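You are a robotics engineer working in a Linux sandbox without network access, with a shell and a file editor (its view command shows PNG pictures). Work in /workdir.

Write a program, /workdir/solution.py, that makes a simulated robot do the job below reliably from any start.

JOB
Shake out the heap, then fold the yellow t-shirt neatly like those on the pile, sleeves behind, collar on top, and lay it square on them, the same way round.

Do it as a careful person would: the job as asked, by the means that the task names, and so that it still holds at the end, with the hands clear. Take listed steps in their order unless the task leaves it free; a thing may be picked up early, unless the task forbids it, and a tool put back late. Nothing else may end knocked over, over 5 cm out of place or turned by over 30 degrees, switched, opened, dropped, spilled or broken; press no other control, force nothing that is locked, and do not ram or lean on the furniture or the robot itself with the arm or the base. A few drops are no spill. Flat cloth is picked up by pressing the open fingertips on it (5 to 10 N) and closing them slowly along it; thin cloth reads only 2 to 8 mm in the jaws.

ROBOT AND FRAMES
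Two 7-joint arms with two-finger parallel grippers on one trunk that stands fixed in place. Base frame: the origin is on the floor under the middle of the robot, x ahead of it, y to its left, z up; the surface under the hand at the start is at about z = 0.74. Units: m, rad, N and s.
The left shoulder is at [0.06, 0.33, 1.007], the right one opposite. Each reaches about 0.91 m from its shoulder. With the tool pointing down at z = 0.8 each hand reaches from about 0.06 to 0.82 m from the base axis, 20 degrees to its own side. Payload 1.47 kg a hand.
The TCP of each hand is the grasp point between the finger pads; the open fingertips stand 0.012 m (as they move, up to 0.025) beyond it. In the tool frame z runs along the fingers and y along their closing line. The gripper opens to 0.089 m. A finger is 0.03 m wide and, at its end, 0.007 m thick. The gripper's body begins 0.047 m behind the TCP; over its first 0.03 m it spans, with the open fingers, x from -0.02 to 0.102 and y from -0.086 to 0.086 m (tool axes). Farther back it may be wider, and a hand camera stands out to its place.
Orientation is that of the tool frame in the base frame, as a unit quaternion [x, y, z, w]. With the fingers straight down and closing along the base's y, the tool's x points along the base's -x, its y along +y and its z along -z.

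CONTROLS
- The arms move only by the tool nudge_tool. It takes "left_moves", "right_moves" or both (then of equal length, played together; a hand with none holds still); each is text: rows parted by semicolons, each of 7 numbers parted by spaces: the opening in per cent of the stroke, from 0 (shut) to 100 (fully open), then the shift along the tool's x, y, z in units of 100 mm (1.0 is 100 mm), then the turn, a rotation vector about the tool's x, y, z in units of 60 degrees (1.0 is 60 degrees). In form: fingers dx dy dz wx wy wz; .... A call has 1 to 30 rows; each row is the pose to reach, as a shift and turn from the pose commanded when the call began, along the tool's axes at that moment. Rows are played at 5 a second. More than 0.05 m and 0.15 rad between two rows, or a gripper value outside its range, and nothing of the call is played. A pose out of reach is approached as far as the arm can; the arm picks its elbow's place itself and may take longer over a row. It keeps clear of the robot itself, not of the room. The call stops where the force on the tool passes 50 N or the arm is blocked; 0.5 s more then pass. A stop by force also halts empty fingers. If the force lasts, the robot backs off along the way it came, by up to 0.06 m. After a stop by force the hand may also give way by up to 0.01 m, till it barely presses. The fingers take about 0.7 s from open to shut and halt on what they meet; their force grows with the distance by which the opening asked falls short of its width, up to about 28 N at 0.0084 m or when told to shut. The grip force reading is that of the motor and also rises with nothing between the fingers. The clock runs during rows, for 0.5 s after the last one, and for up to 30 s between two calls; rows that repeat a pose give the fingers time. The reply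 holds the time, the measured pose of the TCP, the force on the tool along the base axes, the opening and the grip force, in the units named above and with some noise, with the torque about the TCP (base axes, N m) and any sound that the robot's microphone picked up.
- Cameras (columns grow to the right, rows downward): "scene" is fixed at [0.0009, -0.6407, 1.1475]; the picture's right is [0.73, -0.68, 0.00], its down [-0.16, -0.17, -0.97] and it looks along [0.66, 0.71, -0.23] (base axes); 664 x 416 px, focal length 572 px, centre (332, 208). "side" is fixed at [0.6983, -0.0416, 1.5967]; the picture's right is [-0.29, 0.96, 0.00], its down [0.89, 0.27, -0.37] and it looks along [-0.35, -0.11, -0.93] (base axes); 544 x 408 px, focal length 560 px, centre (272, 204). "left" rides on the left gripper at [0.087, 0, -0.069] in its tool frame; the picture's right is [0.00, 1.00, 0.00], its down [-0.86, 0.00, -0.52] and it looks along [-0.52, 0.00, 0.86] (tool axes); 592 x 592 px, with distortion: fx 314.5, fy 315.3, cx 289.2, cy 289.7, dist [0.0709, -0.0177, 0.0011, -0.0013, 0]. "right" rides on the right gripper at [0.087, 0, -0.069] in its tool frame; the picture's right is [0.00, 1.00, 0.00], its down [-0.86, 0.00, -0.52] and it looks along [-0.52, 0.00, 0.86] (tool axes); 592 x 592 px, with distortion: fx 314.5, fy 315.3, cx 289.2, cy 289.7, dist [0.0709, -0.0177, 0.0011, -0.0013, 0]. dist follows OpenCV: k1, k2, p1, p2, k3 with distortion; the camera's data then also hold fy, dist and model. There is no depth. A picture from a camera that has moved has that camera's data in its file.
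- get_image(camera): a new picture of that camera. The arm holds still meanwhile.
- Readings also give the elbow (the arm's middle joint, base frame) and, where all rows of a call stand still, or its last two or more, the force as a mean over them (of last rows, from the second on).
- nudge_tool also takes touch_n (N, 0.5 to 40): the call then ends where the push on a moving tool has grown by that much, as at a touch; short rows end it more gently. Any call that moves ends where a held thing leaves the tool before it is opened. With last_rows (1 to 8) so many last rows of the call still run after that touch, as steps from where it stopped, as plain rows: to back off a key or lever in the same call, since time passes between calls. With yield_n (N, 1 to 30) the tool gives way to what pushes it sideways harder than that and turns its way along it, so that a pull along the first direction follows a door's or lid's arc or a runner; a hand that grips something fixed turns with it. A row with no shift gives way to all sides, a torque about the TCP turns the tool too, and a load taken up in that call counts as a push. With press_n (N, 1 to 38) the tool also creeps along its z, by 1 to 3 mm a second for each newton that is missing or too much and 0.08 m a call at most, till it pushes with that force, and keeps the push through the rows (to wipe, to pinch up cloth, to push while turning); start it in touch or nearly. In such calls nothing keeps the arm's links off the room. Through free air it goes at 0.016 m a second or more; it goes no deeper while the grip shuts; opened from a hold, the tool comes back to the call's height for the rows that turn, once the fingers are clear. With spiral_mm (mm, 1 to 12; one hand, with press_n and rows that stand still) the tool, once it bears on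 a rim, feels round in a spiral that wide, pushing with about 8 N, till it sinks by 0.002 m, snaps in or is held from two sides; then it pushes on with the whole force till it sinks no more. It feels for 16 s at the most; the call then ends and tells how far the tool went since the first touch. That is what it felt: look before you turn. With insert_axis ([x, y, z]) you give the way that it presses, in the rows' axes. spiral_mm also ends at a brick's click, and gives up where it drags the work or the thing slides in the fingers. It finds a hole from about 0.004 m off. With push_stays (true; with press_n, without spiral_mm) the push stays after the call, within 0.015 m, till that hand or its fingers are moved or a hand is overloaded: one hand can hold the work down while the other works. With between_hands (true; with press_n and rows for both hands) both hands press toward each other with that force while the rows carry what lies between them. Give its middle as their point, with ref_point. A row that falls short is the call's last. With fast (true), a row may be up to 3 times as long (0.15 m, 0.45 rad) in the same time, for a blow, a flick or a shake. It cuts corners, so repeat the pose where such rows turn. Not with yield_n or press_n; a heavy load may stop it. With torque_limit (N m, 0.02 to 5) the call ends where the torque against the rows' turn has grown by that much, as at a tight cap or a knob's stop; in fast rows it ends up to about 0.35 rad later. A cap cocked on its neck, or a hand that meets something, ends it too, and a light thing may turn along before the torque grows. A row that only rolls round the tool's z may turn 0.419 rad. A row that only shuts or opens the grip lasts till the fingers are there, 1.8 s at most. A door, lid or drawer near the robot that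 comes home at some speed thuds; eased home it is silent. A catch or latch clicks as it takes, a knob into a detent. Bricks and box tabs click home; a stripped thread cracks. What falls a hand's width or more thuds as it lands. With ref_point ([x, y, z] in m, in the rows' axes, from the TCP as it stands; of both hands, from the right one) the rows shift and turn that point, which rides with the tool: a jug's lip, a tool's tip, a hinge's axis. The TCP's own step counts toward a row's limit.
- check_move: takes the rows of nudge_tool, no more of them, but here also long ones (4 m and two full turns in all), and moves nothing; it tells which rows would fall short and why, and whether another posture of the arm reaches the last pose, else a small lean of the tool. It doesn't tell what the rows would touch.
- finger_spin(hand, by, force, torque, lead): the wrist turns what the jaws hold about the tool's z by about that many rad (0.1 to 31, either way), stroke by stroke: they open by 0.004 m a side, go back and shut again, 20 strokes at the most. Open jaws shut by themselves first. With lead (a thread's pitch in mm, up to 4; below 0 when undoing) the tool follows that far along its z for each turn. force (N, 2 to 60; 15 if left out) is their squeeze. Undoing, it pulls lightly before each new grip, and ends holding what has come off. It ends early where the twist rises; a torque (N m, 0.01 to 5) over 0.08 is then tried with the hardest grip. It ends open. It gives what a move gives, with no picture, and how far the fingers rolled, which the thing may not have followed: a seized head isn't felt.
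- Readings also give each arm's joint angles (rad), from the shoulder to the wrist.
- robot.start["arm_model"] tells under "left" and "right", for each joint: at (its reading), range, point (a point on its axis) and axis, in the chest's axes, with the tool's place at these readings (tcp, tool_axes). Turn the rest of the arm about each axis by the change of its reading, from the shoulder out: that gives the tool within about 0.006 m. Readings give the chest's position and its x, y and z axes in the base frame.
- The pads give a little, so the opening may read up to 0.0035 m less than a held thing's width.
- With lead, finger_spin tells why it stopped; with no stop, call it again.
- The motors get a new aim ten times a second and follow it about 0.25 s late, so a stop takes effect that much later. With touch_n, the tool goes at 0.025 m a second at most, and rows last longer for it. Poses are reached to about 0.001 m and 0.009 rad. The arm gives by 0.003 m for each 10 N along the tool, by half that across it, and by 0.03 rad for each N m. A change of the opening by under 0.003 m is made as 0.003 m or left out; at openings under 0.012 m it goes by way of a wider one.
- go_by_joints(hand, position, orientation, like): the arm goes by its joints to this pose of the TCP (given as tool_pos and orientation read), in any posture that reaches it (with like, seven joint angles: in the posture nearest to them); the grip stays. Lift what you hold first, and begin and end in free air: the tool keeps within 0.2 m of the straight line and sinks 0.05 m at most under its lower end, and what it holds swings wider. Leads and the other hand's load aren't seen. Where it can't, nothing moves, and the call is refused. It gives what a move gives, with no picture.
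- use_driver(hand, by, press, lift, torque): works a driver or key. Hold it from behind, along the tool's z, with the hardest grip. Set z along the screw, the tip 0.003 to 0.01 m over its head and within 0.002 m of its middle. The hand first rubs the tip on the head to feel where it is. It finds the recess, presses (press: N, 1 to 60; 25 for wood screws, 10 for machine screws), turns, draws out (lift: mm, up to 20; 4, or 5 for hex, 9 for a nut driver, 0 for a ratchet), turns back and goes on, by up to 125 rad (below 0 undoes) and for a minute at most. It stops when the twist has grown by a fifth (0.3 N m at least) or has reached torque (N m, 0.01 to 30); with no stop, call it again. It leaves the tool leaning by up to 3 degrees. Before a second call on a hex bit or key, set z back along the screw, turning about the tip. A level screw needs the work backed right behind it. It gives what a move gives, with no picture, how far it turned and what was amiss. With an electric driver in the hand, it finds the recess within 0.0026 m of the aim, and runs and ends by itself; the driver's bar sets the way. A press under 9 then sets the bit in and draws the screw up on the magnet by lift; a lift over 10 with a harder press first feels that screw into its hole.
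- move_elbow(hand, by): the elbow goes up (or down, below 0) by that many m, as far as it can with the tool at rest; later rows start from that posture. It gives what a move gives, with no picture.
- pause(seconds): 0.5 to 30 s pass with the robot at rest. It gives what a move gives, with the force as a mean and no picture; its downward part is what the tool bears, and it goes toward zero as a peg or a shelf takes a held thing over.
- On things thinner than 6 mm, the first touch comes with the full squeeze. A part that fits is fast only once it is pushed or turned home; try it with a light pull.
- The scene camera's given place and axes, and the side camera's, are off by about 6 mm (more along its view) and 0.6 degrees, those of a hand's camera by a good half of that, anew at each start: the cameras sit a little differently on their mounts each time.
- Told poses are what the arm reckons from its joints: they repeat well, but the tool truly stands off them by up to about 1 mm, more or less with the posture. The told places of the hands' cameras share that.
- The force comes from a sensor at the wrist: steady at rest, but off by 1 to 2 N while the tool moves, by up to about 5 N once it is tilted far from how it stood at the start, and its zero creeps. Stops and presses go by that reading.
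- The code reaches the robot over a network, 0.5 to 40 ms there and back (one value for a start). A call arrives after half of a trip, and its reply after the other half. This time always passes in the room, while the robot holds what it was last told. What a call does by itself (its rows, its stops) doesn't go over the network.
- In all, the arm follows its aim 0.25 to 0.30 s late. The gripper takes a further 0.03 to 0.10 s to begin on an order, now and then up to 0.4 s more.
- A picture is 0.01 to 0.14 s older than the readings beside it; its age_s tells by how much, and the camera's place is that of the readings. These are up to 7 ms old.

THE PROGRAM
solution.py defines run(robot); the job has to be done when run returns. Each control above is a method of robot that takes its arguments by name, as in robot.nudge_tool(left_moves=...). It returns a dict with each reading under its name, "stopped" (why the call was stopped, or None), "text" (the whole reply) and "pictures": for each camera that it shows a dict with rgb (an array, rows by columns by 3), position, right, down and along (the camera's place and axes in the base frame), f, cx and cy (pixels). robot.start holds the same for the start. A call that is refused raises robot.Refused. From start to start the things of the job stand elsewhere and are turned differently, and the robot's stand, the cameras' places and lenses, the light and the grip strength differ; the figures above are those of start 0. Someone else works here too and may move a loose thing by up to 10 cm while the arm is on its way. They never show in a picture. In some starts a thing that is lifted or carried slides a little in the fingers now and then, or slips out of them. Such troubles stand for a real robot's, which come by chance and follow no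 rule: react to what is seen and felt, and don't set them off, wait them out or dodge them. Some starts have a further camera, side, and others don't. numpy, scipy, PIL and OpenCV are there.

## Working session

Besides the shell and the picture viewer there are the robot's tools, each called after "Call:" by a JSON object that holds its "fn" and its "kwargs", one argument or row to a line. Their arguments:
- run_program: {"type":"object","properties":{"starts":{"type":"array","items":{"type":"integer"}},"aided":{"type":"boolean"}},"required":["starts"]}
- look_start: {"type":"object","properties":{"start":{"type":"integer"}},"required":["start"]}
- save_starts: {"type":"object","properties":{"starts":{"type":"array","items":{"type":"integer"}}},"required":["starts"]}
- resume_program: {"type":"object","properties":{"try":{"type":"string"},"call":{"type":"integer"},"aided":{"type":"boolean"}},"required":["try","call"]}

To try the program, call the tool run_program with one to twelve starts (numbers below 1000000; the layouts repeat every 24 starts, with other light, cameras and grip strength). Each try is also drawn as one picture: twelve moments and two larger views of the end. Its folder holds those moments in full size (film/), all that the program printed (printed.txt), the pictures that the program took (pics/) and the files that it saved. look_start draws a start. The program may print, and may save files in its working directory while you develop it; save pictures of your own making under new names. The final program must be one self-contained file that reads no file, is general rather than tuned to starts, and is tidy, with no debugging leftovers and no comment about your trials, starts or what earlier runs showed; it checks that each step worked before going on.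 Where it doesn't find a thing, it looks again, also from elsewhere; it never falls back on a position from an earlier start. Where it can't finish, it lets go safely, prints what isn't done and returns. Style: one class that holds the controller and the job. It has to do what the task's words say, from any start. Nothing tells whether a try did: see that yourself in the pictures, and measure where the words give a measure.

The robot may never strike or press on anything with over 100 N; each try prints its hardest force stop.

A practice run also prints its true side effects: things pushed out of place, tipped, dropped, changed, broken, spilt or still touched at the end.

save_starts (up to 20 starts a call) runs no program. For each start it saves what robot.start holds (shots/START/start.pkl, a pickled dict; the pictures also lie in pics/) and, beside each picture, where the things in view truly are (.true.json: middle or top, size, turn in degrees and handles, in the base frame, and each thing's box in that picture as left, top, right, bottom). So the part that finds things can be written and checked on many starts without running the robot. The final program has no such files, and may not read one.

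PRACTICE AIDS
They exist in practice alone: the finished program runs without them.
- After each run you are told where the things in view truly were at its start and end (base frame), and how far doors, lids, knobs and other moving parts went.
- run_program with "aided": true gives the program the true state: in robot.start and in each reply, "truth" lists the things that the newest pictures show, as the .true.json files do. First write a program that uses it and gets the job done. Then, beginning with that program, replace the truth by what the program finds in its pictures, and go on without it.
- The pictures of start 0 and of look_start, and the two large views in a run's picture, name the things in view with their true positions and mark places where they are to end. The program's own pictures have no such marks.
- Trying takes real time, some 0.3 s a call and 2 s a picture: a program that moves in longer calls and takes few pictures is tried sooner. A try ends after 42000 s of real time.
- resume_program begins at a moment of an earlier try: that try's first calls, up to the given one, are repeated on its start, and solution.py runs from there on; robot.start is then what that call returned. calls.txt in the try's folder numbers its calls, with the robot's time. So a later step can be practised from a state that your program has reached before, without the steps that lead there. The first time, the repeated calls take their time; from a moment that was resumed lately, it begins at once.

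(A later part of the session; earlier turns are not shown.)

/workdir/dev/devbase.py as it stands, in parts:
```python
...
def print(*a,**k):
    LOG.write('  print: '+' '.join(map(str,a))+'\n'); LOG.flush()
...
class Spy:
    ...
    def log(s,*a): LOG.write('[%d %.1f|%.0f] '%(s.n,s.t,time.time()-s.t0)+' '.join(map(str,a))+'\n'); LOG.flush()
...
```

```bash
cd /workdir && cat > dev/c1.py <<'E'
import re,glob,numpy as np
SH={'L':np.array([.06,.33]),'R':np.array([.06,-.33])}
def segd(l,r):
    t=np.linspace(0,1,30)[:,None]
    a=SH['L']+t*(l-SH['L']); b=SH['R']+t*(r-SH['R'])
    return np.linalg.norm(a[:,None]-b[None],axis=-1).min()
rows=[]
for f in sorted(glob.glob('runs/02[0-4]_*/log.txt')):
    last=None;k=0
    for line in open(f):
        m=re.search(r"'press_n': 7\} L\[(\S+) (\S+) (\S+)\].* g(\S+)/.* R\[(\S+) (\S+) (\S+)\].* g(\S+)/",line)
        if m and float(m[4])>0.025:
            l=np.array([float(m[1]),float(m[2])]); r=np.array([float(m[5]),float(m[6])])
            if last is not None and np.linalg.norm(l-last)<0.003: continue
            last=l; d=l-r; k+=1
            rows.append((f[5:17],k,np.linalg.norm(d),np.degrees(np.arctan2(-d[0],d[1])),segd(l,r),np.linalg.norm(d+np.linalg.norm(d)*np.array([0,1]))/2,l,r))
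first=[r for r in rows if r[1]==1]
print(len(first),'first: dist',np.percentile([r[2] for r in first],[0,10,50,100]).round(2),'seg',np.percentile([r[4] for r in first],[0,10,50,100]).round(2),'mid',np.percentile([r[5] for r in first],[0,10,50,100]).round(2))
for r in rows:
    if r[2]>0.19 and (r[4]<0.18 or r[5]<0.2): print(r[0],r[1],'d %.2f ang %.0f seg %.2f mid %.2f'%r[2:6],r[6],r[7])
E
python3 dev/c1.py; grep -l check_move runs/*/log.txt | head -3
```

```text
48 first: dist [0.19 0.21 0.21 0.22] seg [0.18 0.2  0.21 0.22] mid [0.18 0.2  0.2  0.21]
021_start122 2 d 0.28 ang -23 seg 0.17 mid 0.27 [0.477 0.567] [0.367 0.309]
021_start128 2 d 0.30 ang -26 seg 0.12 mid 0.29 [0.502 0.702] [0.37  0.436]
021_start128 4 d 0.19 ang 2 seg 0.19 mid 0.19 [0.471 0.442] [0.477 0.251]
021_start133 1 d 0.21 ang 42 seg 0.18 mid 0.19 [ 0.496 -0.029] [ 0.635 -0.181]
021_start133 4 d 0.20 ang 28 seg 0.20 mid 0.19 [0.458 0.142] [ 0.55  -0.031]
021_start134 4 d 0.19 ang -4 seg 0.19 mid 0.19 [0.487 0.278] [0.474 0.084]
021_start140 1 d 0.21 ang 39 seg 0.21 mid 0.20 [0.413 0.1  ] [ 0.544 -0.064]
022_start146 2 d 0.28 ang -19 seg 0.18 mid 0.28 [0.464 0.575] [0.372 0.31 ]
022_start146 3 d 0.28 ang -21 seg 0.14 mid 0.27 [0.379 0.582] [0.28  0.323]
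022_start148 1 d 0.21 ang 33 seg 0.21 mid 0.20 [0.509 0.192] [0.623 0.019]
022_start148 5 d 0.19 ang 1 seg 0.19 mid 0.19 [0.475 0.304] [0.479 0.112]
022_start150 1 d 0.21 ang 42 seg 0.21 mid 0.19 [0.51  0.213] [0.65  0.058]
022_start152 3 d 0.23 ang 66 seg 0.22 mid 0.19 [0.387 0.434] [0.596 0.34 ]
022_start152 4 d 0.23 ang 64 seg 0.22 mid 0.19 [0.391 0.44 ] [0.596 0.341]
022_start152 5 d 0.22 ang 64 seg 0.22 mid 0.19 [0.396 0.439] [0.596 0.341]
022_start152 6 d 0.23 ang 67 seg 0.22 mid 0.19 [0.384 0.431] [0.596 0.342]
022_start152 7 d 0.23 ang 65 seg 0.22 mid 0.19 [0.391 0.437] [0.597 0.341]
022_start152 11 d 0.39 ang -47 seg 0.16 mid 0.36 [0.747 0.57 ] [0.461 0.299]
022_start152 12 d 0.32 ang -41 seg 0.14 mid 0.30 [0.749 0.621] [0.537 0.377]
022_start152 13 d 0.32 ang -42 seg 0.13 mid 0.29 [0.752 0.621] [0.539 0.388]
022_start152 27 d 0.24 ang 75 seg 0.23 mid 0.19 [0.357 0.416] [0.593 0.351]
022_start152 29 d 0.25 ang 76 seg 0.23 mid 0.19 [0.352 0.406] [0.592 0.348]
022_start154 3 d 0.28 ang -12 seg 0.17 mid 0.28 [0.367 0.584] [0.309 0.311]
022_start159 4 d 0.19 ang 14 seg 0.19 mid 0.19 [0.464 0.18 ] [ 0.511 -0.008]
022_start160 1 d 0.21 ang 55 seg 0.18 mid 0.18 [0.502 0.051] [ 0.672 -0.067]
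022_start160 4 d 0.19 ang -6 seg 0.19 mid 0.19 [0.501 0.277] [0.481 0.085]
022_start163 6 d 0.20 ang 4 seg 0.20 mid 0.20 [0.511 0.317] [0.524 0.12 ]
023_start176 2 d 0.29 ang -26 seg 0.12 mid 0.29 [0.486 0.691] [0.357 0.427]
023_start177 1 d 0.21 ang 45 seg 0.19 mid 0.19 [0.512 0.033] [ 0.659 -0.116]
023_start186 1 d 0.21 ang 39 seg 0.21 mid 0.20 [0.412 0.158] [ 0.545 -0.004]
023_start187 5 d 0.19 ang 7 seg 0.19 mid 0.19 [0.504 0.297] [0.526 0.107]
024_start192 8 d 0.32 ang -95 seg 0.03 mid 0.22 [0.698 0.204] [0.38  0.233]
024_start192 9 d 0.25 ang -79 seg 0.07 mid 0.19 [0.6   0.289] [0.354 0.242]
024_start200 3 d 0.19 ang -97 seg 0.01 mid 0.13 [0.638 0.304] [0.446 0.326]
024_start200 4 d 0.32 ang -106 seg 0.01 mid 0.19 [0.654 0.332] [0.343 0.422]
024_start200 6 d 0.41 ang -73 seg 0.08 mid 0.33 [0.729 0.391] [0.332 0.272]
024_start200 9 d 0.42 ang -45 seg 0.18 mid 0.39 [0.744 0.575] [0.446 0.281]
024_start200 10 d 0.46 ang -51 seg 0.11 mid 0.42 [0.766 0.665] [0.405 0.376]
024_start200 11 d 0.46 ang -51 seg 0.11 mid 0.42 [0.769 0.666] [0.407 0.377]
024_start200 12 d 0.28 ang -20 seg 0.13 mid 0.28 [0.448 0.687] [0.353 0.42 ]
024_start201 1 d 0.21 ang 44 seg 0.19 mid 0.20 [0.509 0.036] [ 0.658 -0.116]
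024_start209 9 d 0.25 ang 77 seg 0.14 mid 0.20 [ 0.454 -0.018] [ 0.697 -0.076]
024_start210 1 d 0.21 ang 40 seg 0.21 mid 0.20 [0.405 0.151] [ 0.539 -0.008]
024_start213 9 d 0.34 ang -87 seg 0.05 mid 0.25 [0.689 0.279] [0.352 0.26 ]
024_start213 10 d 0.27 ang 95 seg 0.07 mid 0.18 [ 0.434 -0.11 ] [ 0.698 -0.085]
024_start215 6 d 0.29 ang 87 seg 0.08 mid 0.21 [ 0.422 -0.151] [ 0.707 -0.166]
024_start215 7 d 0.34 ang -87 seg 0.07 mid 0.25 [0.723 0.22 ] [0.383 0.202]
024_start215 8 d 0.28 ang 97 seg 0.04 mid 0.19 [ 0.445 -0.174] [ 0.725 -0.139]
024_start215 10 d 0.19 ang 2 seg 0.19 mid 0.19 [0.501 0.147] [ 0.509 -0.044]
```

```bash
cd /workdir && grep -n "print\|pic " runs/024_start200/log.txt | cut -c1-230 | sed -n 1,60p
```

```text
4:[4 8.2|18]   pic left over [0.643 0.376 0.741 0.572 0.357 0.741 0.502 0.450 0.741 0.631 0.291 0.741] [0.479 0.370 0.745] 0.2 0.851 [0.461 0.388 0.650 0.272 0.672 0.324 0.501 0.469]
5:[5 8.2|18]   pic right over [0.643 0.376 0.741 0.572 0.357 0.741 0.502 0.450 0.741 0.631 0.291 0.741] [0.479 0.370 0.745] 0.2 0.851 [0.461 0.388 0.650 0.272 0.672 0.324 0.501 0.469]
6:  print: 0.252 0.736 namespace(centre=array([0.53857173, 0.06857203]), up=array([0.93708722, 0.34909531]), width=np.float64(0.182), length=np.float64(0.21910000000000002), mark=array([0.4818311 , 0.04743431])) namespace(origin=a
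7:  print: layout 8 (0.57, 0.2, 0.04, 0.015, 'end')
11:[9 16.9|35]   pic right cal [0.643 0.376 0.741 0.572 0.357 0.741 0.502 0.450 0.741 0.631 0.291 0.741] [0.479 0.370 0.745] 0.2 0.851 [0.461 0.388 0.650 0.272 0.672 0.324 0.501 0.469]
14:[12 21.9|44]   pic right cal [0.643 0.376 0.741 0.572 0.357 0.741 0.502 0.450 0.741 0.631 0.291 0.741] [0.479 0.370 0.745] 0.2 0.851 [0.461 0.388 0.650 0.272 0.672 0.324 0.501 0.469]
17:[15 24.7|50]   pic right pile [0.643 0.376 0.741 0.572 0.357 0.741 0.502 0.450 0.741 0.631 0.291 0.741] [0.479 0.370 0.745] 0.2 0.851 [0.461 0.388 0.650 0.272 0.672 0.324 0.501 0.469] [0.538 0.064 0.771 -69.000] [0.546 0.073 0.
21:[19 31.6|64]   pic left lay [0.643 0.376 0.741 0.572 0.357 0.741 0.502 0.450 0.741 0.631 0.291 0.741] [0.479 0.370 0.745] 0.2 0.851 [0.461 0.388 0.650 0.272 0.672 0.324 0.501 0.469]
32:  print: corners 17 0 False
37:[34 65.3|717]   pic left lay [0.643 0.377 0.741 0.573 0.357 0.741 0.510 0.455 0.748 0.641 0.300 0.741] [0.479 0.367 0.746] 0.2 0.848 [0.461 0.387 0.655 0.279 0.682 0.336 0.503 0.470]
51:  print: corners 17 1 True
56:[51 111.8|1865]   pic left cal [0.514 0.579 0.756 0.365 0.596 0.752 0.449 0.322 0.749 0.686 0.548 0.750] [0.652 0.317 0.742] 0.55 0.781 [0.434 0.311 0.647 0.291 0.723 0.556 0.370 0.599]
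59:[54 116.9|1876]   pic left cal [0.514 0.579 0.756 0.365 0.596 0.752 0.449 0.322 0.749 0.686 0.548 0.750] [0.652 0.317 0.742] 0.55 0.781 [0.434 0.311 0.647 0.291 0.723 0.556 0.370 0.599]
62:[57 121.5|1886]   pic left lay [0.514 0.579 0.756 0.365 0.596 0.752 0.449 0.322 0.749 0.686 0.548 0.750] [0.652 0.317 0.742] 0.55 0.781 [0.434 0.311 0.647 0.291 0.723 0.556 0.370 0.599]
76:  print: corners 11 0 True
81:[74 164.5|2548]   pic left lay [0.464 0.567 0.751 0.332 0.428 0.746 0.655 0.322 0.746 0.498 0.666 0.749] [0.702 0.547 0.742] 0.6 0.789 [0.327 0.418 0.652 0.307 0.734 0.520 0.489 0.699]
95:  print: corners 15 0 True
100:[91 208.0|3176]   pic left lay [0.364 0.290 0.742 0.622 0.245 0.746 0.750 0.579 0.750 0.469 0.507 0.746] [0.504 0.652 0.742] 0.79 0.778 [0.353 0.286 0.631 0.242 0.756 0.568 0.450 0.660]
103:[94 212.0|3184]   pic left lay [0.364 0.290 0.742 0.622 0.245 0.746 0.750 0.579 0.750 0.469 0.507 0.746] [0.504 0.652 0.742] 0.79 0.778 [0.353 0.286 0.631 0.242 0.756 0.568 0.450 0.660]
116:  print: hem namespace(origin=array([0.6744797 , 0.40871995]), up=array([-0.90700428,  0.4211214 ]), half=np.float64(0.192), length=np.float64(0.33)) {'left': array([0.72846572, 0.57493859]), 'right': array([0.61762609, 0.2695
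121:[111 252.4|3708]   pic left lay [0.551 0.207 0.750 0.290 0.379 0.751 0.400 0.704 0.753 0.792 0.444 0.747] [0.640 0.651 0.742] 0.98 0.762 [0.290 0.379 0.551 0.207 0.801 0.438 0.408 0.708]
124:[114 254.9|3714]   pic left lay [0.551 0.207 0.750 0.290 0.379 0.751 0.400 0.704 0.753 0.792 0.444 0.747] [0.640 0.651 0.742] 0.98 0.762 [0.290 0.379 0.551 0.207 0.801 0.438 0.408 0.708]
125:  print: lay namespace(origin=array([0.42174738, 0.29039009]), up=array([0.52565607, 0.85069718]), half=np.float64(0.1625), length=np.float64(0.434)) 0.004160000000000001
136:[125 272.5|3899]   pic left side [0.442 0.276 0.751 0.288 0.381 0.747 0.400 0.703 0.753 0.750 0.405 0.748] [0.644 0.638 0.742] 0.86 0.771 [0.288 0.381 0.492 0.245 0.694 0.616 0.395 0.701]
139:[128 274.9|3904]   pic left side [0.442 0.276 0.751 0.288 0.381 0.747 0.400 0.703 0.753 0.750 0.405 0.748] [0.644 0.638 0.742] 0.86 0.771 [0.288 0.381 0.492 0.245 0.694 0.616 0.395 0.701]
150:[139 291.6|4055]   pic left side [0.443 0.275 0.753 0.411 0.308 0.762 0.397 0.650 0.754 0.750 0.405 0.748] [0.643 0.638 0.742] 0.73 0.77 [0.394 0.647 0.352 0.324 0.756 0.396 0.694 0.615]
153:[142 295.7|4063]   pic left side [0.443 0.275 0.753 0.411 0.308 0.762 0.397 0.650 0.754 0.750 0.405 0.748] [0.643 0.638 0.742] 0.73 0.77 [0.394 0.647 0.352 0.324 0.756 0.396 0.694 0.615]
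165:[154 317.7|4329]   pic left side [0.446 0.277 0.755 0.414 0.306 0.759 0.397 0.650 0.754 0.523 0.603 0.753] [0.639 0.640 0.742] 0.57 0.781 [0.352 0.324 0.493 0.246 0.699 0.590 0.403 0.658]
168:[157 321.7|4336]   pic left side [0.446 0.277 0.755 0.414 0.306 0.759 0.397 0.650 0.754 0.523 0.603 0.753] [0.639 0.640 0.742] 0.57 0.781 [0.352 0.324 0.493 0.246 0.699 0.590 0.403 0.658]
179:[168 341.1|4499]   pic left side [0.446 0.277 0.754 0.419 0.304 0.753 0.636 0.536 0.761 0.531 0.598 0.754] [0.644 0.638 0.742] 0.48 0.779 [0.352 0.325 0.495 0.246 0.706 0.589 0.568 0.678]
182:[171 344.4|4504]   pic left side [0.446 0.277 0.754 0.419 0.304 0.753 0.636 0.536 0.761 0.531 0.598 0.754] [0.644 0.638 0.742] 0.48 0.779 [0.352 0.325 0.495 0.246 0.706 0.589 0.568 0.678]
183:  print: place namespace(origin=array([0.41366297, 0.28951081]), up=array([0.5297442 , 0.84815746]), half=np.float64(0.0865), length=np.float64(0.43300000000000005)) namespace(origin=array([0.33258505, 0.22204576]), up=array([
197:[185 365.3|4629]   pic left moved [0.407 0.181 0.751 0.371 0.208 0.753 0.584 0.457 0.761 0.474 0.509 0.753] [0.585 0.561 0.742] 0.49 0.777 [0.306 0.228 0.459 0.153 0.649 0.516 0.506 0.596]
211:[199 385.3|4809]   pic left moved [0.382 0.186 0.751 0.361 0.225 0.753 0.660 0.345 0.761 0.587 0.445 0.753] [0.708 0.438 0.742] 0.49 0.778 [0.310 0.271 0.418 0.137 0.744 0.368 0.653 0.507]
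212:  print: shoulders namespace(origin=array([0.35467878, 0.21547836]), up=array([0.83328187, 0.55284838]), half=np.float64(0.087), length=np.float64(0.43200000000000005))
213:  print: sgrip left 0 spot [0.392 0.055] lean -0.10 turn 0.00 dist 0.61 
214:  print: sgrip right 0 spot [0.394 -0.057] lean 0.73 turn 1.50 dist 0.97 
215:  print: sgrip left 1 spot [0.389 0.051] lean -0.10 turn 0.00 dist 0.61 
216:  print: sgrip right 1 spot [0.388 -0.053] lean 0.73 turn 1.50 dist 0.96 
217:  print: sgrip left 2 spot [0.386 0.050] lean -0.10 turn 0.00 dist 0.61 
218:  print: sgrip right 2 spot [0.381 -0.050] lean 0.73 turn 1.50 dist 0.96 
220:[201 386.9|4813]   pic left side [0.382 0.186 0.751 0.361 0.225 0.753 0.660 0.345 0.761 0.587 0.445 0.753] [0.708 0.438 0.742] 0.49 0.778 [0.310 0.271 0.418 0.137 0.744 0.368 0.653 0.507]
221:  print: shoulders namespace(origin=array([0.35418926, 0.21440898]), up=array([0.83163709, 0.5553195 ]), half=np.float64(0.0875), length=np.float64(0.43300000000000005))
222:  print: sgrip left 0 spot [0.393 0.057] lean -0.10 turn 0.00 dist 0.61 
223:  print: sgrip right 0 spot [0.395 -0.057] lean 0.73 turn 1.50 dist 0.97 
224:  print: sgrip left 1 spot [0.390 0.053] lean -0.10 turn 0.00 dist 0.61 
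225:  print: sgrip right 1 spot [0.388 -0.053] lean 0.73 turn 1.50 dist 0.96 
226:  print: sgrip left 2 spot [0.386 0.050] lean -0.10 turn 0.00 dist 0.60 
227:  print: sgrip right 2 spot [0.382 -0.050] lean 0.73 turn 1.50 dist 0.96 
229:[203 388.4|4816]   pic left side [0.382 0.186 0.751 0.361 0.225 0.753 0.660 0.345 0.761 0.587 0.445 0.753] [0.708 0.438 0.742] 0.49 0.778 [0.310 0.271 0.418 0.137 0.744 0.368 0.653 0.507]
230:  print: This round failed: the shoulders would not be taken.
233:[206 391.2|4821]   pic left lay [0.382 0.186 0.751 0.361 0.225 0.753 0.660 0.345 0.761 0.587 0.445 0.753] [0.708 0.438 0.742] 0.49 0.778 [0.310 0.271 0.418 0.137 0.744 0.368 0.653 0.507]
236:[209 393.9|4827]   pic left lay [0.382 0.186 0.751 0.361 0.225 0.753 0.660 0.345 0.761 0.587 0.445 0.753] [0.708 0.438 0.742] 0.49 0.778 [0.310 0.271 0.418 0.137 0.744 0.368 0.653 0.507]
249:  print: corners 10 0 True
254:[225 432.8|5354]   pic left lay [0.489 0.349 0.742 0.641 0.244 0.746 0.463 0.530 0.751 0.628 0.554 0.755] [0.697 0.647 0.743] 0.47 0.774 [0.484 0.348 0.641 0.244 0.752 0.649 0.552 0.599]
268:  print: corners 20 0 True
273:[242 472.8|5917]   pic left lay [0.461 0.379 0.742 0.630 0.241 0.743 0.471 0.547 0.750 0.649 0.541 0.760] [0.714 0.637 0.745] 0.49 0.772 [0.461 0.379 0.628 0.235 0.755 0.646 0.511 0.575]
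287:  print: corners 26 0 True
292:[259 518.8|6591]   pic left lay [0.469 0.305 0.758 0.644 0.240 0.742 0.755 0.589 0.749 0.431 0.477 0.741] [0.496 0.625 0.742] 0.78 0.779 [0.430 0.267 0.644 0.240 0.755 0.589 0.442 0.633]
306:  print: corners 42 0 True
```

```bash
cd /workdir && sed -n 6p runs/024_start200/log.txt | cut -c200-400; sed -n 104,116p runs/024_start200/log.txt | cut -c1-250; sed -n 22,32p runs/024_start200/log.txt | cut -c1-250; grep -h "print: 0\.[0-9]* 0\.[0-9]* namespace" runs/02[34]_*/log.txt | sed 's/.*print: \([0-9.]*\) \([0-9.]*\) .*centre=array(\[\(.....\)[0-9]*, *\(-*.....\).*namespace(origin=array(\[\(.*\)\]), up=array(\[\(.*\)\]))/\1 \2 pile \3 \4 area \5 up \6/'
```

```text
4743431])) namespace(origin=array([0.342, 0.546]), up=array([ 0.93937271, -0.34289781]))
[95 214.5|3190]   . go_by 1 {'hand': 'left', 'like': '[-0.297 0.300 0.000 1.800 0.000 1.100 0.839]'} L[0.744 0.562 0.896] F[0.3, -0.2, 0.5] g0.0888/0 q(-0.3 1.0 -0.1 0.8 -0.0 1.2 0.8)
[96 217.8|3196]   . go_by 1 {'hand': 'right', 'like': '[0.729 0.300 0.000 1.800 0.000 1.100 -0.407]'} R[0.628 0.243 0.899] F[0.4, -0.2, 0.3] g0.0888/0 q(0.6 1.0 0.2 0.9 0.0 0.7 -0.4)
[97 219.9|3200]   . nudge 1 {'fast': True} L[0.744 0.563 0.896] F[0.0, -0.4, 0.0] g0.0448/0 q(-0.3 1.0 -0.1 0.8 -0.0 1.3 0.8) R[0.626 0.245 0.898] F[0.1, -0.1, 0.4] g0.0443/0 q(0.6 1.0 0.2 0.9 0.0 0.7 -0.4)
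[98 221.8|3219]   . nudge 3  L[0.744 0.562 0.777] F[0.3, 0.0, 0.0] g0.0448/0 q(-0.3 1.1 -0.0 0.9 -0.1 1.0 0.9) R[0.628 0.244 0.779] F[0.4, -0.1, 0.5] g0.0443/0 q(0.6 1.2 0.3 0.9 0.0 0.5 -0.5)
[99 223.2|3244]   . nudge 4 {'press_n': 7} L[0.745 0.564 0.768] F[-0.2, -0.4, 4.0] g0.0451/0 q(-0.3 1.1 -0.0 0.9 -0.1 1.0 0.9) R[0.631 0.249 0.769] F[0.1, -0.3, 0.7] g0.0443/0 q(0.6 1.2 0.2 0.9 0.0 0.6 -0.5)
[100 224.5|3270]   . nudge 4 {'press_n': 7} L[0.746 0.564 0.767] F[-1.2, -1.6, 7.1] g0.0451/1 q(-0.3 1.1 -0.0 0.9 -0.1 1.0 0.9) R[0.633 0.252 0.769] F[-0.4, -1.7, 5.5] g0.0443/1 q(0.6 1.3 0.2 0.8 0.0 0.6 -0.5)
[101 227.1|3328]   . nudge 10 {'press_n': 7} L[0.730 0.572 0.769] F[1.5, -1.2, 6.1] g0.0043/8 q(-0.3 1.0 -0.0 1.0 -0.1 1.0 0.8) R[0.618 0.261 0.770] F[1.6, -0.7, 6.6] g0.0032/5 q(0.7 1.2 0.2 0.9 -0.0 0.5 -0.4)
[102 231.6|3437]   . nudge 16  L[0.595 0.616 1.277] F[0.1, -0.7, -0.6] g0.0043/8 q(-0.4 0.3 -0.1 0.8 0.0 1.5 0.7) R[0.484 0.309 1.268] F[0.1, -0.2, 0.1] g0.0032/5 q(0.9 0.6 0.1 0.8 -0.1 0.9 -0.2)
[103 233.4|3469]   . nudge 6 {'fast': True} L[0.597 0.617 1.272] F[1.0, -0.2, -2.6] g0.0043/8 q(-0.4 0.3 -0.1 0.9 0.0 1.5 0.7) R[0.485 0.310 1.264] F[0.5, 0.8, -1.1] g0.0032/5 q(0.9 0.6 0.1 0.8 -0.1 0.9 -0.2)
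[104 236.2|3527]   . nudge 7  L[0.857 0.517 1.208] F[0.5, -0.2, -0.3] g0.0043/7 q(-0.2 0.7 0.0 0.8 -0.0 0.6 1.0) R[0.746 0.211 1.197] F[0.1, -0.3, 0.0] g0.0032/5 q(0.6 0.9 0.1 0.8 -0.2 0.0 -0.4)
[105 241.6|3652]   . nudge 20  L[0.418 0.689 0.773] F[-0.1, -0.2, 2.4] g0.0043/7 q(-0.7 0.4 -0.1 2.1 0.0 0.6 0.4) R[0.305 0.382 0.769] F[0.2, -0.1, 1.1] g0.0032/4 q(1.2 1.2 0.2 0.8 -0.2 1.0 0.1)
[106 244.3|3691]   . nudge 4  L[0.408 0.693 0.822] F[0.1, -0.1, -0.1] g0.0284/0 q(-0.7 0.3 -0.1 2.1 0.0 0.7 0.4) R[0.297 0.387 0.819] F[0.4, -0.2, 0.2] g0.0281/0 q(1.2 1.1 0.2 0.8 -0.2 1.1 0.1)
  print: hem namespace(origin=array([0.6744797 , 0.40871995]), up=array([-0.90700428,  0.4211214 ]), half=np.float64(0.192), length=np.float64(0.33)) {'left': array([0.72846572, 0.57493859]), 'right': array([0.61762609, 0.26959075])} True
[20 37.1|76]   . go_by 1 {'hand': 'left', 'like': '[-0.269 0.300 0.000 1.800 0.000 1.100 1.940]'} L[0.503 0.452 0.894] F[-0.1, 0.1, 0.1] g0.0888/0 q(-0.3 0.1 0.0 2.2 -0.0 0.9 1.9)
[21 39.8|82]   . go_by 1 {'hand': 'right', 'like': '[0.773 0.300 0.000 1.800 0.000 1.100 -0.237]'} R[0.624 0.270 0.898] F[0.1, -0.1, 0.0] g0.0888/0 q(0.7 1.0 0.2 1.0 0.0 0.5 -0.3)
[22 41.0|84]   . nudge 1 {'fast': True} L[0.503 0.452 0.895] F[-0.3, 0.1, -0.1] g0.0440/0 q(-0.3 0.1 0.0 2.2 -0.0 0.9 1.9) R[0.624 0.270 0.898] F[0.1, 0.0, 0.1] g0.0443/0 q(0.7 1.0 0.2 1.0 0.0 0.5 -0.3)
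[23 43.0|114]   . nudge 3  L[0.502 0.453 0.774] F[0.0, 0.0, -0.4] g0.0440/0 q(-0.3 0.3 0.0 2.3 -0.0 0.6 2.0) R[0.625 0.270 0.780] F[0.1, -0.1, 0.2] g0.0443/0 q(0.7 1.2 0.2 1.0 0.0 0.3 -0.3)
[24 44.3|156]   . nudge 4 {'press_n': 7} L[0.503 0.453 0.767] F[-1.9, -0.1, 7.4] g0.0448/2 q(-0.3 0.3 0.0 2.3 -0.0 0.5 1.9) R[0.629 0.276 0.772] F[-0.2, -0.2, 0.2] g0.0443/0 q(0.7 1.3 0.2 0.9 0.0 0.3 -0.3)
[25 45.7|200]   . nudge 4 {'press_n': 7} L[0.503 0.453 0.767] F[-2.0, -0.1, 7.2] g0.0448/2 q(-0.3 0.3 0.0 2.3 -0.0 0.5 1.9) R[0.632 0.280 0.770] F[-0.7, -1.5, 4.5] g0.0443/0 q(0.7 1.3 0.2 0.9 0.0 0.4 -0.3)
[26 47.0|249]   . nudge 4 {'press_n': 7} L[0.503 0.453 0.767] F[-2.0, -0.1, 7.1] g0.0448/2 q(-0.3 0.3 0.0 2.3 -0.0 0.5 1.9) R[0.633 0.281 0.770] F[-1.3, -1.8, 6.0] g0.0443/1 q(0.7 1.3 0.2 0.8 0.0 0.4 -0.3)
[27 51.6|466]   . nudge 10 {'press_n': 7} L[0.503 0.453 0.768] F[-1.3, -1.1, 5.8] g0.0043/28 q(-0.3 0.3 0.0 2.3 -0.0 0.5 2.0) R[0.633 0.285 0.770] F[-1.6, 0.5, 7.2] g0.0019/27 q(0.7 1.3 0.2 0.8 0.0 0.4 -0.3)
[28 54.1|598]   . nudge 4  R[0.633 0.282 0.809] F[0.2, 0.2, 0.1] g0.0281/0 q(0.7 1.2 0.2 0.9 0.0 0.4 -0.3)
[29 56.9|700]   . nudge 4  L[0.502 0.452 0.815] F[0.0, 0.1, -0.6] g0.0281/0 q(-0.3 0.2 0.0 2.3 -0.0 0.7 1.9)
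  print: corners 17 0 False
0.262 0.33999999999999997 pile  0.64 -0.313 area 0.332, 0.07  up  1.00000000e+00, -1.11022302e-16
0.262 0.532 pile  0.65 -0.151 area 0.332, 0.232 up  1.00000000e+00, -1.11022302e-16
0.26 0.736 pile 0.539 0.068 area 0.35 , 0.556 up  0.93937271, -0.34289781
0.198 0.38 pile  0.55 -0.305 area 0.308, 0.1   up  1.00000000e+00, -1.11022302e-16
0.258 0.43200000000000005 pile  0.58 -0.232 area 0.368, 0.152 up  1.00000000e+00, -1.11022302e-16
0.26 0.23600000000000002 pile  0.64 -0.444 area  0.33 , -0.044 up  1.00000000e+00, -1.11022302e-16
0.254 0.386 pile  0.61 -0.278 area 0.324, 0.106 up  1.00000000e+00, -1.11022302e-16
0.196 0.484 pile  0.68 -0.213 area 0.306, 0.164 up  1.00000000e+00, -1.11022302e-16
0.29800000000000004 0.484 pile  0.72 -0.195 area 0.348, 0.194 up  1.00000000e+00, -1.11022302e-16
0.26 0.43600000000000005 pile  0.60 -0.270 area 0.33 , 0.116 up  1.00000000e+00, -1.11022302e-16
0.256 0.43200000000000005 pile  0.75 -0.218 area 0.326, 0.152 up  0.98877108, -0.14943813
0.308 0.384 pile  0.57 -0.317 area 0.358, 0.044 up  1.00000000e+00, -1.11022302e-16
0.262 0.332 pile  0.64 -0.315 area 0.332, 0.062 up  1.00000000e+00, -1.11022302e-16
0.252 0.538 pile  0.64 -0.154 area 0.322, 0.228 up  1.00000000e+00, -1.11022302e-16
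0.252 0.736 pile 0.538 0.068 area 0.342, 0.546 up  0.93937271, -0.34289781
0.212 0.384 pile  0.55 -0.306 area 0.322, 0.104 up  1.00000000e+00, -1.11022302e-16
0.264 0.43400000000000005 pile  0.59 -0.234 area 0.314, 0.164 up  1.00000000e+00, -1.11022302e-16
0.252 0.232 pile  0.63 -0.448 area  0.322, -0.048 up  1.00000000e+00, -1.11022302e-16
0.262 0.388 pile  0.62 -0.286 area 0.332, 0.098 up  1.00000000e+00, -1.11022302e-16
0.20400000000000001 0.478 pile  0.68 -0.215 area 0.314, 0.168 up  1.00000000e+00, -1.11022302e-16
  print: 0.306 0.484 namespace(centre=array([ 0.7332942 , -0.19464392]), up=array([ 0.99608011, -0.08845567]), width=np.float64(0.1782), length=np.float64(0.215), mark=array([ 0.68099999, -0.19      ])) namespace(origin=array([0.356, 0.194]), up=array([ 1.00000000e+00, -1.11022302e-16]))
  print: 0.258 0.43400000000000005 namespace(centre=array([ 0.6097019 , -0.26665282]), up=array([ 0.99450543, -0.10468499]), width=np.float64(0.1812), length=np.float64(0.21700000000000003), mark=array([ 0.55152333, -0.26052874])) namespace(origin=array([0.328, 0.114]), up=array([ 1.00000000e+00, -1.11022302e-16]))
0.268 0.43600000000000005 pile  0.76 -0.218 area 0.318, 0.076 up  0.99875026, -0.04997917
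0.30400000000000005 0.386 pile  0.57 -0.320 area 0.354, 0.046 up  1.00000000e+00, -1.11022302e-16
```

```bash
cd /workdir && grep -n "print: \(place\|shoulders\|sgrip\|packet\|sides\|square\|lay\)" runs/024_start211/log.txt | cut -c1-330; n=$(grep -n "print: shoulders" runs/024_start211/log.txt | head -1 | cut -d: -f1); sed -n "$((n+3)),$((n+16))p" runs/024_start211/log.txt | cut -c1-250; grep -h "sgrip" runs/02[34]_*/log.txt | awk '{print $3,$4,$8,$9,$10,$11,$12,$13,$14}' | sort | uniq -c | sort -k7 | awk '$7!="0.00" && $7!="-0.00"'
```

```text
7:  print: layout 19 (0.57, 0.2, 0.045, 0.015, 'shake_by_corners')
115:  print: lay namespace(origin=array([0.36186112, 0.19606125]), up=array([0.99977632, 0.02114973]), half=np.float64(0.165), length=np.float64(0.439)) 0.00544
160:  print: place namespace(origin=array([0.35671179, 0.20627819]), up=array([ 0.99998948, -0.00458784]), half=np.float64(0.0865), length=np.float64(0.44100000000000006)) namespace(origin=array([0.34721686, 0.14552154]), up=array([ 0.99453567, -0.10439728]))
188:  print: shoulders namespace(origin=array([0.35604453, 0.1357253 ]), up=array([ 0.99872642, -0.05045333]), half=np.float64(0.08650000000000001), length=np.float64(0.43400000000000005))
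189:  print: sgrip left 0 spot [0.396 0.050] lean -0.26 turn 0.60 dist 0.71 
190:  print: sgrip right 0 spot [0.394 -0.051] lean 0.43 turn -0.75 dist 0.79 
206:  print: packet namespace(origin=array([0.50145058, 0.14808623]), up=array([-0.99304583, -0.11772844]), half=np.float64(0.0965), length=np.float64(0.195))
222:  print: packet namespace(origin=array([0.38291307, 0.2372666 ]), up=array([ 0.93509466, -0.35439805]), half=np.float64(0.095), length=np.float64(0.218))
227:  print: sides (namespace(origin=array([0.38291307, 0.2372666 ]), up=array([ 0.93509466, -0.35439805]), half=np.float64(0.095), length=np.float64(0.218)), np.float64(0.12426), 0)
246:  print: packet namespace(origin=array([0.37886308, 0.2356886 ]), up=array([ 0.95652698, -0.29164384]), half=np.float64(0.09), length=np.float64(0.227))
251:  print: sides (namespace(origin=array([0.37886308, 0.2356886 ]), up=array([ 0.95652698, -0.29164384]), half=np.float64(0.09), length=np.float64(0.227)), np.float64(0.12939), 1)
269:  print: square True
[176 332.9|4336]   . go_by 1 {'hand': 'left', 'like': '[0.107 0.300 0.000 1.800 0.000 1.100 2.227]'} L[0.773 0.189 0.897] F[0.4, 0.1, -0.8] g0.0888/0 q(0.0 1.0 0.2 0.8 0.1 1.2 2.2)
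[177 335.6|4340]   . go_by 1 {'hand': 'right', 'like': '[0.410 0.300 0.000 1.800 0.000 1.100 -0.361]'} R[0.755 0.034 0.898] F[-0.2, -0.1, 0.5] g0.0888/0 q(0.3 1.0 0.2 0.9 0.1 0.9 -0.4)
[178 337.0|4343]   . nudge 1 {'fast': True} L[0.773 0.189 0.898] F[0.3, 0.2, -0.5] g0.0548/0 q(0.0 1.0 0.2 0.8 0.1 1.2 2.2) R[0.756 0.034 0.898] F[-0.2, -0.2, 0.5] g0.0548/0 q(0.3 1.0 0.2 0.9 0.1 0.9 -0.4)
[179 339.0|4360]   . nudge 3  L[0.772 0.188 0.784] F[0.3, 0.4, -0.5] g0.0548/0 q(0.0 1.1 0.2 0.9 0.1 1.0 2.2) R[0.756 0.034 0.786] F[-0.5, -0.6, 0.5] g0.0548/0 q(0.3 1.1 0.2 1.0 0.1 0.7 -0.4)
[180 340.4|4378]   . nudge 4 {'press_n': 7} L[0.774 0.185 0.772] F[0.3, 0.4, -0.4] g0.0548/0 q(0.0 1.1 0.2 0.9 0.1 1.0 2.2) R[0.759 0.038 0.775] F[0.1, -0.2, 0.6] g0.0548/0 q(0.3 1.2 0.2 0.9 0.1 0.7 -0.4)
[181 341.8|4398]   . nudge 4 {'press_n': 7} L[0.776 0.184 0.767] F[-1.0, 2.8, 5.1] g0.0556/1 q(0.0 1.1 0.2 0.9 0.1 1.0 2.2) R[0.763 0.042 0.768] F[-1.8, -2.1, 4.7] g0.0552/1 q(0.3 1.2 0.2 0.8 0.1 0.7 -0.4)
[182 344.7|4449]   . nudge 12 {'press_n': 7} L[0.756 0.171 0.770] F[2.3, 1.6, 6.3] g0.0040/8 q(0.0 1.0 0.2 1.1 0.1 0.9 2.2) R[0.748 0.060 0.771] F[0.8, -2.2, 6.3] g0.0040/28 q(0.4 1.2 0.2 0.9 0.1 0.6 -0.4)
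[183 352.2|4595]   . nudge 30  L[0.456 0.182 0.861] F[0.3, 0.2, -0.7] g0.0040/7 q(0.0 -0.0 0.3 2.4 0.2 0.8 1.7) R[0.450 0.077 0.861] F[-0.1, 0.0, -0.2] g0.0036/28 q(1.1 0.4 -0.3 1.9 0.3 0.8 2.2)
[184 353.9|4634]   . nudge 6  L[0.320 0.189 0.780] F[0.4, -0.1, 0.3] g0.0040/8 q(0.1 -0.2 0.4 2.9 0.4 0.4 1.7) R[0.316 0.084 0.780] F[0.1, 0.3, 0.7] g0.0036/28 q(1.2 0.3 -0.2 2.2 0.3 0.5 2.3)
[185 355.5|4665]   . nudge 4  L[0.294 0.190 0.830] F[0.4, 0.1, -0.7] g0.0280/0 q(0.1 -0.5 0.4 2.9 0.5 0.7 1.7) R[0.292 0.084 0.830] F[-0.7, -0.4, 0.1] g0.0284/0 q(1.3 0.2 -0.2 2.3 0.2 0.6 2.4)
[186 357.1|4678]   . nudge 1 {'fast': True} L[0.295 0.190 0.890] F[0.1, 0.1, -0.8] g0.0280/0 q(0.1 -0.7 0.4 2.8 0.4 1.0 1.7) R[0.292 0.085 0.890] F[-0.3, -0.3, 0.5] g0.0284/0 q(1.3 0.1 -0.2 2.2 0.1 0.8 2.5)
[187 360.5|4684]   . go_by 1 {'hand': 'right', 'like': '[-0.100 0.300 0.000 1.800 0.000 1.100 0.300]'} R[0.360 -0.360 1.104] F[-0.2, -0.1, 0.0] g0.0284/0 q(-0.1 -0.6 -0.0 2.2 0.0 1.5 0.3)
[188 362.4|4688]   . go_by 1 {'hand': 'left', 'like': '[0.654 0.300 0.000 1.800 0.000 1.100 0.654]'} L[0.394 0.131 1.129] F[0.1, 0.3, -0.7] g0.0280/0 q(0.7 -0.5 -0.0 2.1 -0.2 1.3 0.7)
[189 363.6|4690]   . nudge 3 {'fast': True} L[0.393 0.131 1.129] F[0.4, 0.2, -0.6] g0.0888/0 q(0.7 -0.5 -0.0 2.1 -0.2 1.3 0.7) R[0.360 -0.359 1.104] F[0.0, -0.5, 0.2] g0.0888/0 q(-0.1 -0.6 0.0 2.2 -0.0 1.6 0.3)
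      1 right 0 lean 0.36 turn -0.15 dist 0.74 inward
      1 right 0 lean 0.45 turn -0.15 dist 0.77 inward
      1 right 0 lean 0.69 turn -0.15 dist 0.84 inward
      1 right 0 lean 0.72 turn -0.15 dist 0.84 inward
      1 right 0 lean 0.19 turn -0.30 dist 0.69 
      1 right 0 lean 0.22 turn -0.30 dist 0.70 
      1 right 0 lean 0.28 turn -0.30 dist 0.72 
      1 right 0 lean 0.34 turn -0.30 dist 0.73 
      1 right 0 lean 0.40 turn -0.30 dist 0.75 
      1 right 0 lean 0.43 turn -0.30 dist 0.75 
      1 right 0 lean 0.46 turn -0.30 dist 0.76 
      2 right 0 lean 0.44 turn -0.30 dist 0.76 inward
      1 right 0 lean 0.38 turn -0.30 dist 0.77 inward
      1 right 0 lean 0.47 turn -0.30 dist 0.77 inward
      1 right 0 lean 0.50 turn -0.30 dist 0.77 inward
      3 right 0 lean 0.39 turn -0.45 dist 0.75 
      1 right 0 lean 0.39 turn -0.45 dist 0.76 
      1 right 0 lean 0.42 turn -0.45 dist 0.76 
      1 right 0 lean 0.45 turn -0.45 dist 0.76 
      1 right 0 lean 0.66 turn -0.45 dist 0.81 inward
      1 left 0 lean -0.08 turn -0.60 dist 0.66 
      1 right 0 lean 0.41 turn -0.60 dist 0.76 
      1 right 0 lean 0.37 turn -0.75 dist 0.77 
      1 right 0 lean 0.43 turn -0.75 dist 0.79 
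      1 left 0 lean -0.13 turn 0.30 dist 0.67 
      1 left 0 lean -0.16 turn 0.30 dist 0.68 
      1 left 0 lean -0.12 turn 0.45 dist 0.67 
      1 left 0 lean -0.09 turn 0.45 dist 0.68 
      1 left 0 lean -0.18 turn 0.45 dist 0.70 
      2 left 0 lean -0.21 turn 0.45 dist 0.70 
      2 left 0 lean -0.24 turn 0.45 dist 0.70 
      3 left 0 lean -0.27 turn 0.45 dist 0.70 
      1 left 0 lean -0.27 turn 0.45 dist 0.71 
      1 left 0 lean -0.39 turn 0.45 dist 0.74 
      1 left 0 lean -0.23 turn 0.60 dist 0.70 
      2 left 0 lean -0.26 turn 0.60 dist 0.70 
      2 left 0 lean -0.26 turn 0.60 dist 0.71 
      1 left 0 lean -0.29 turn 0.60 dist 0.73 
      1 left 0 lean -0.35 turn 0.60 dist 0.74 
      1 left 0 lean -0.38 turn 0.60 dist 0.76 
      1 left 0 lean -0.13 turn 0.75 dist 0.69 
      2 right 1 lean 0.73 turn 1.50 dist 0.96 
      2 right 2 lean 0.73 turn 1.50 dist 0.96 
      2 right 0 lean 0.73 turn 1.50 dist 0.97 
```

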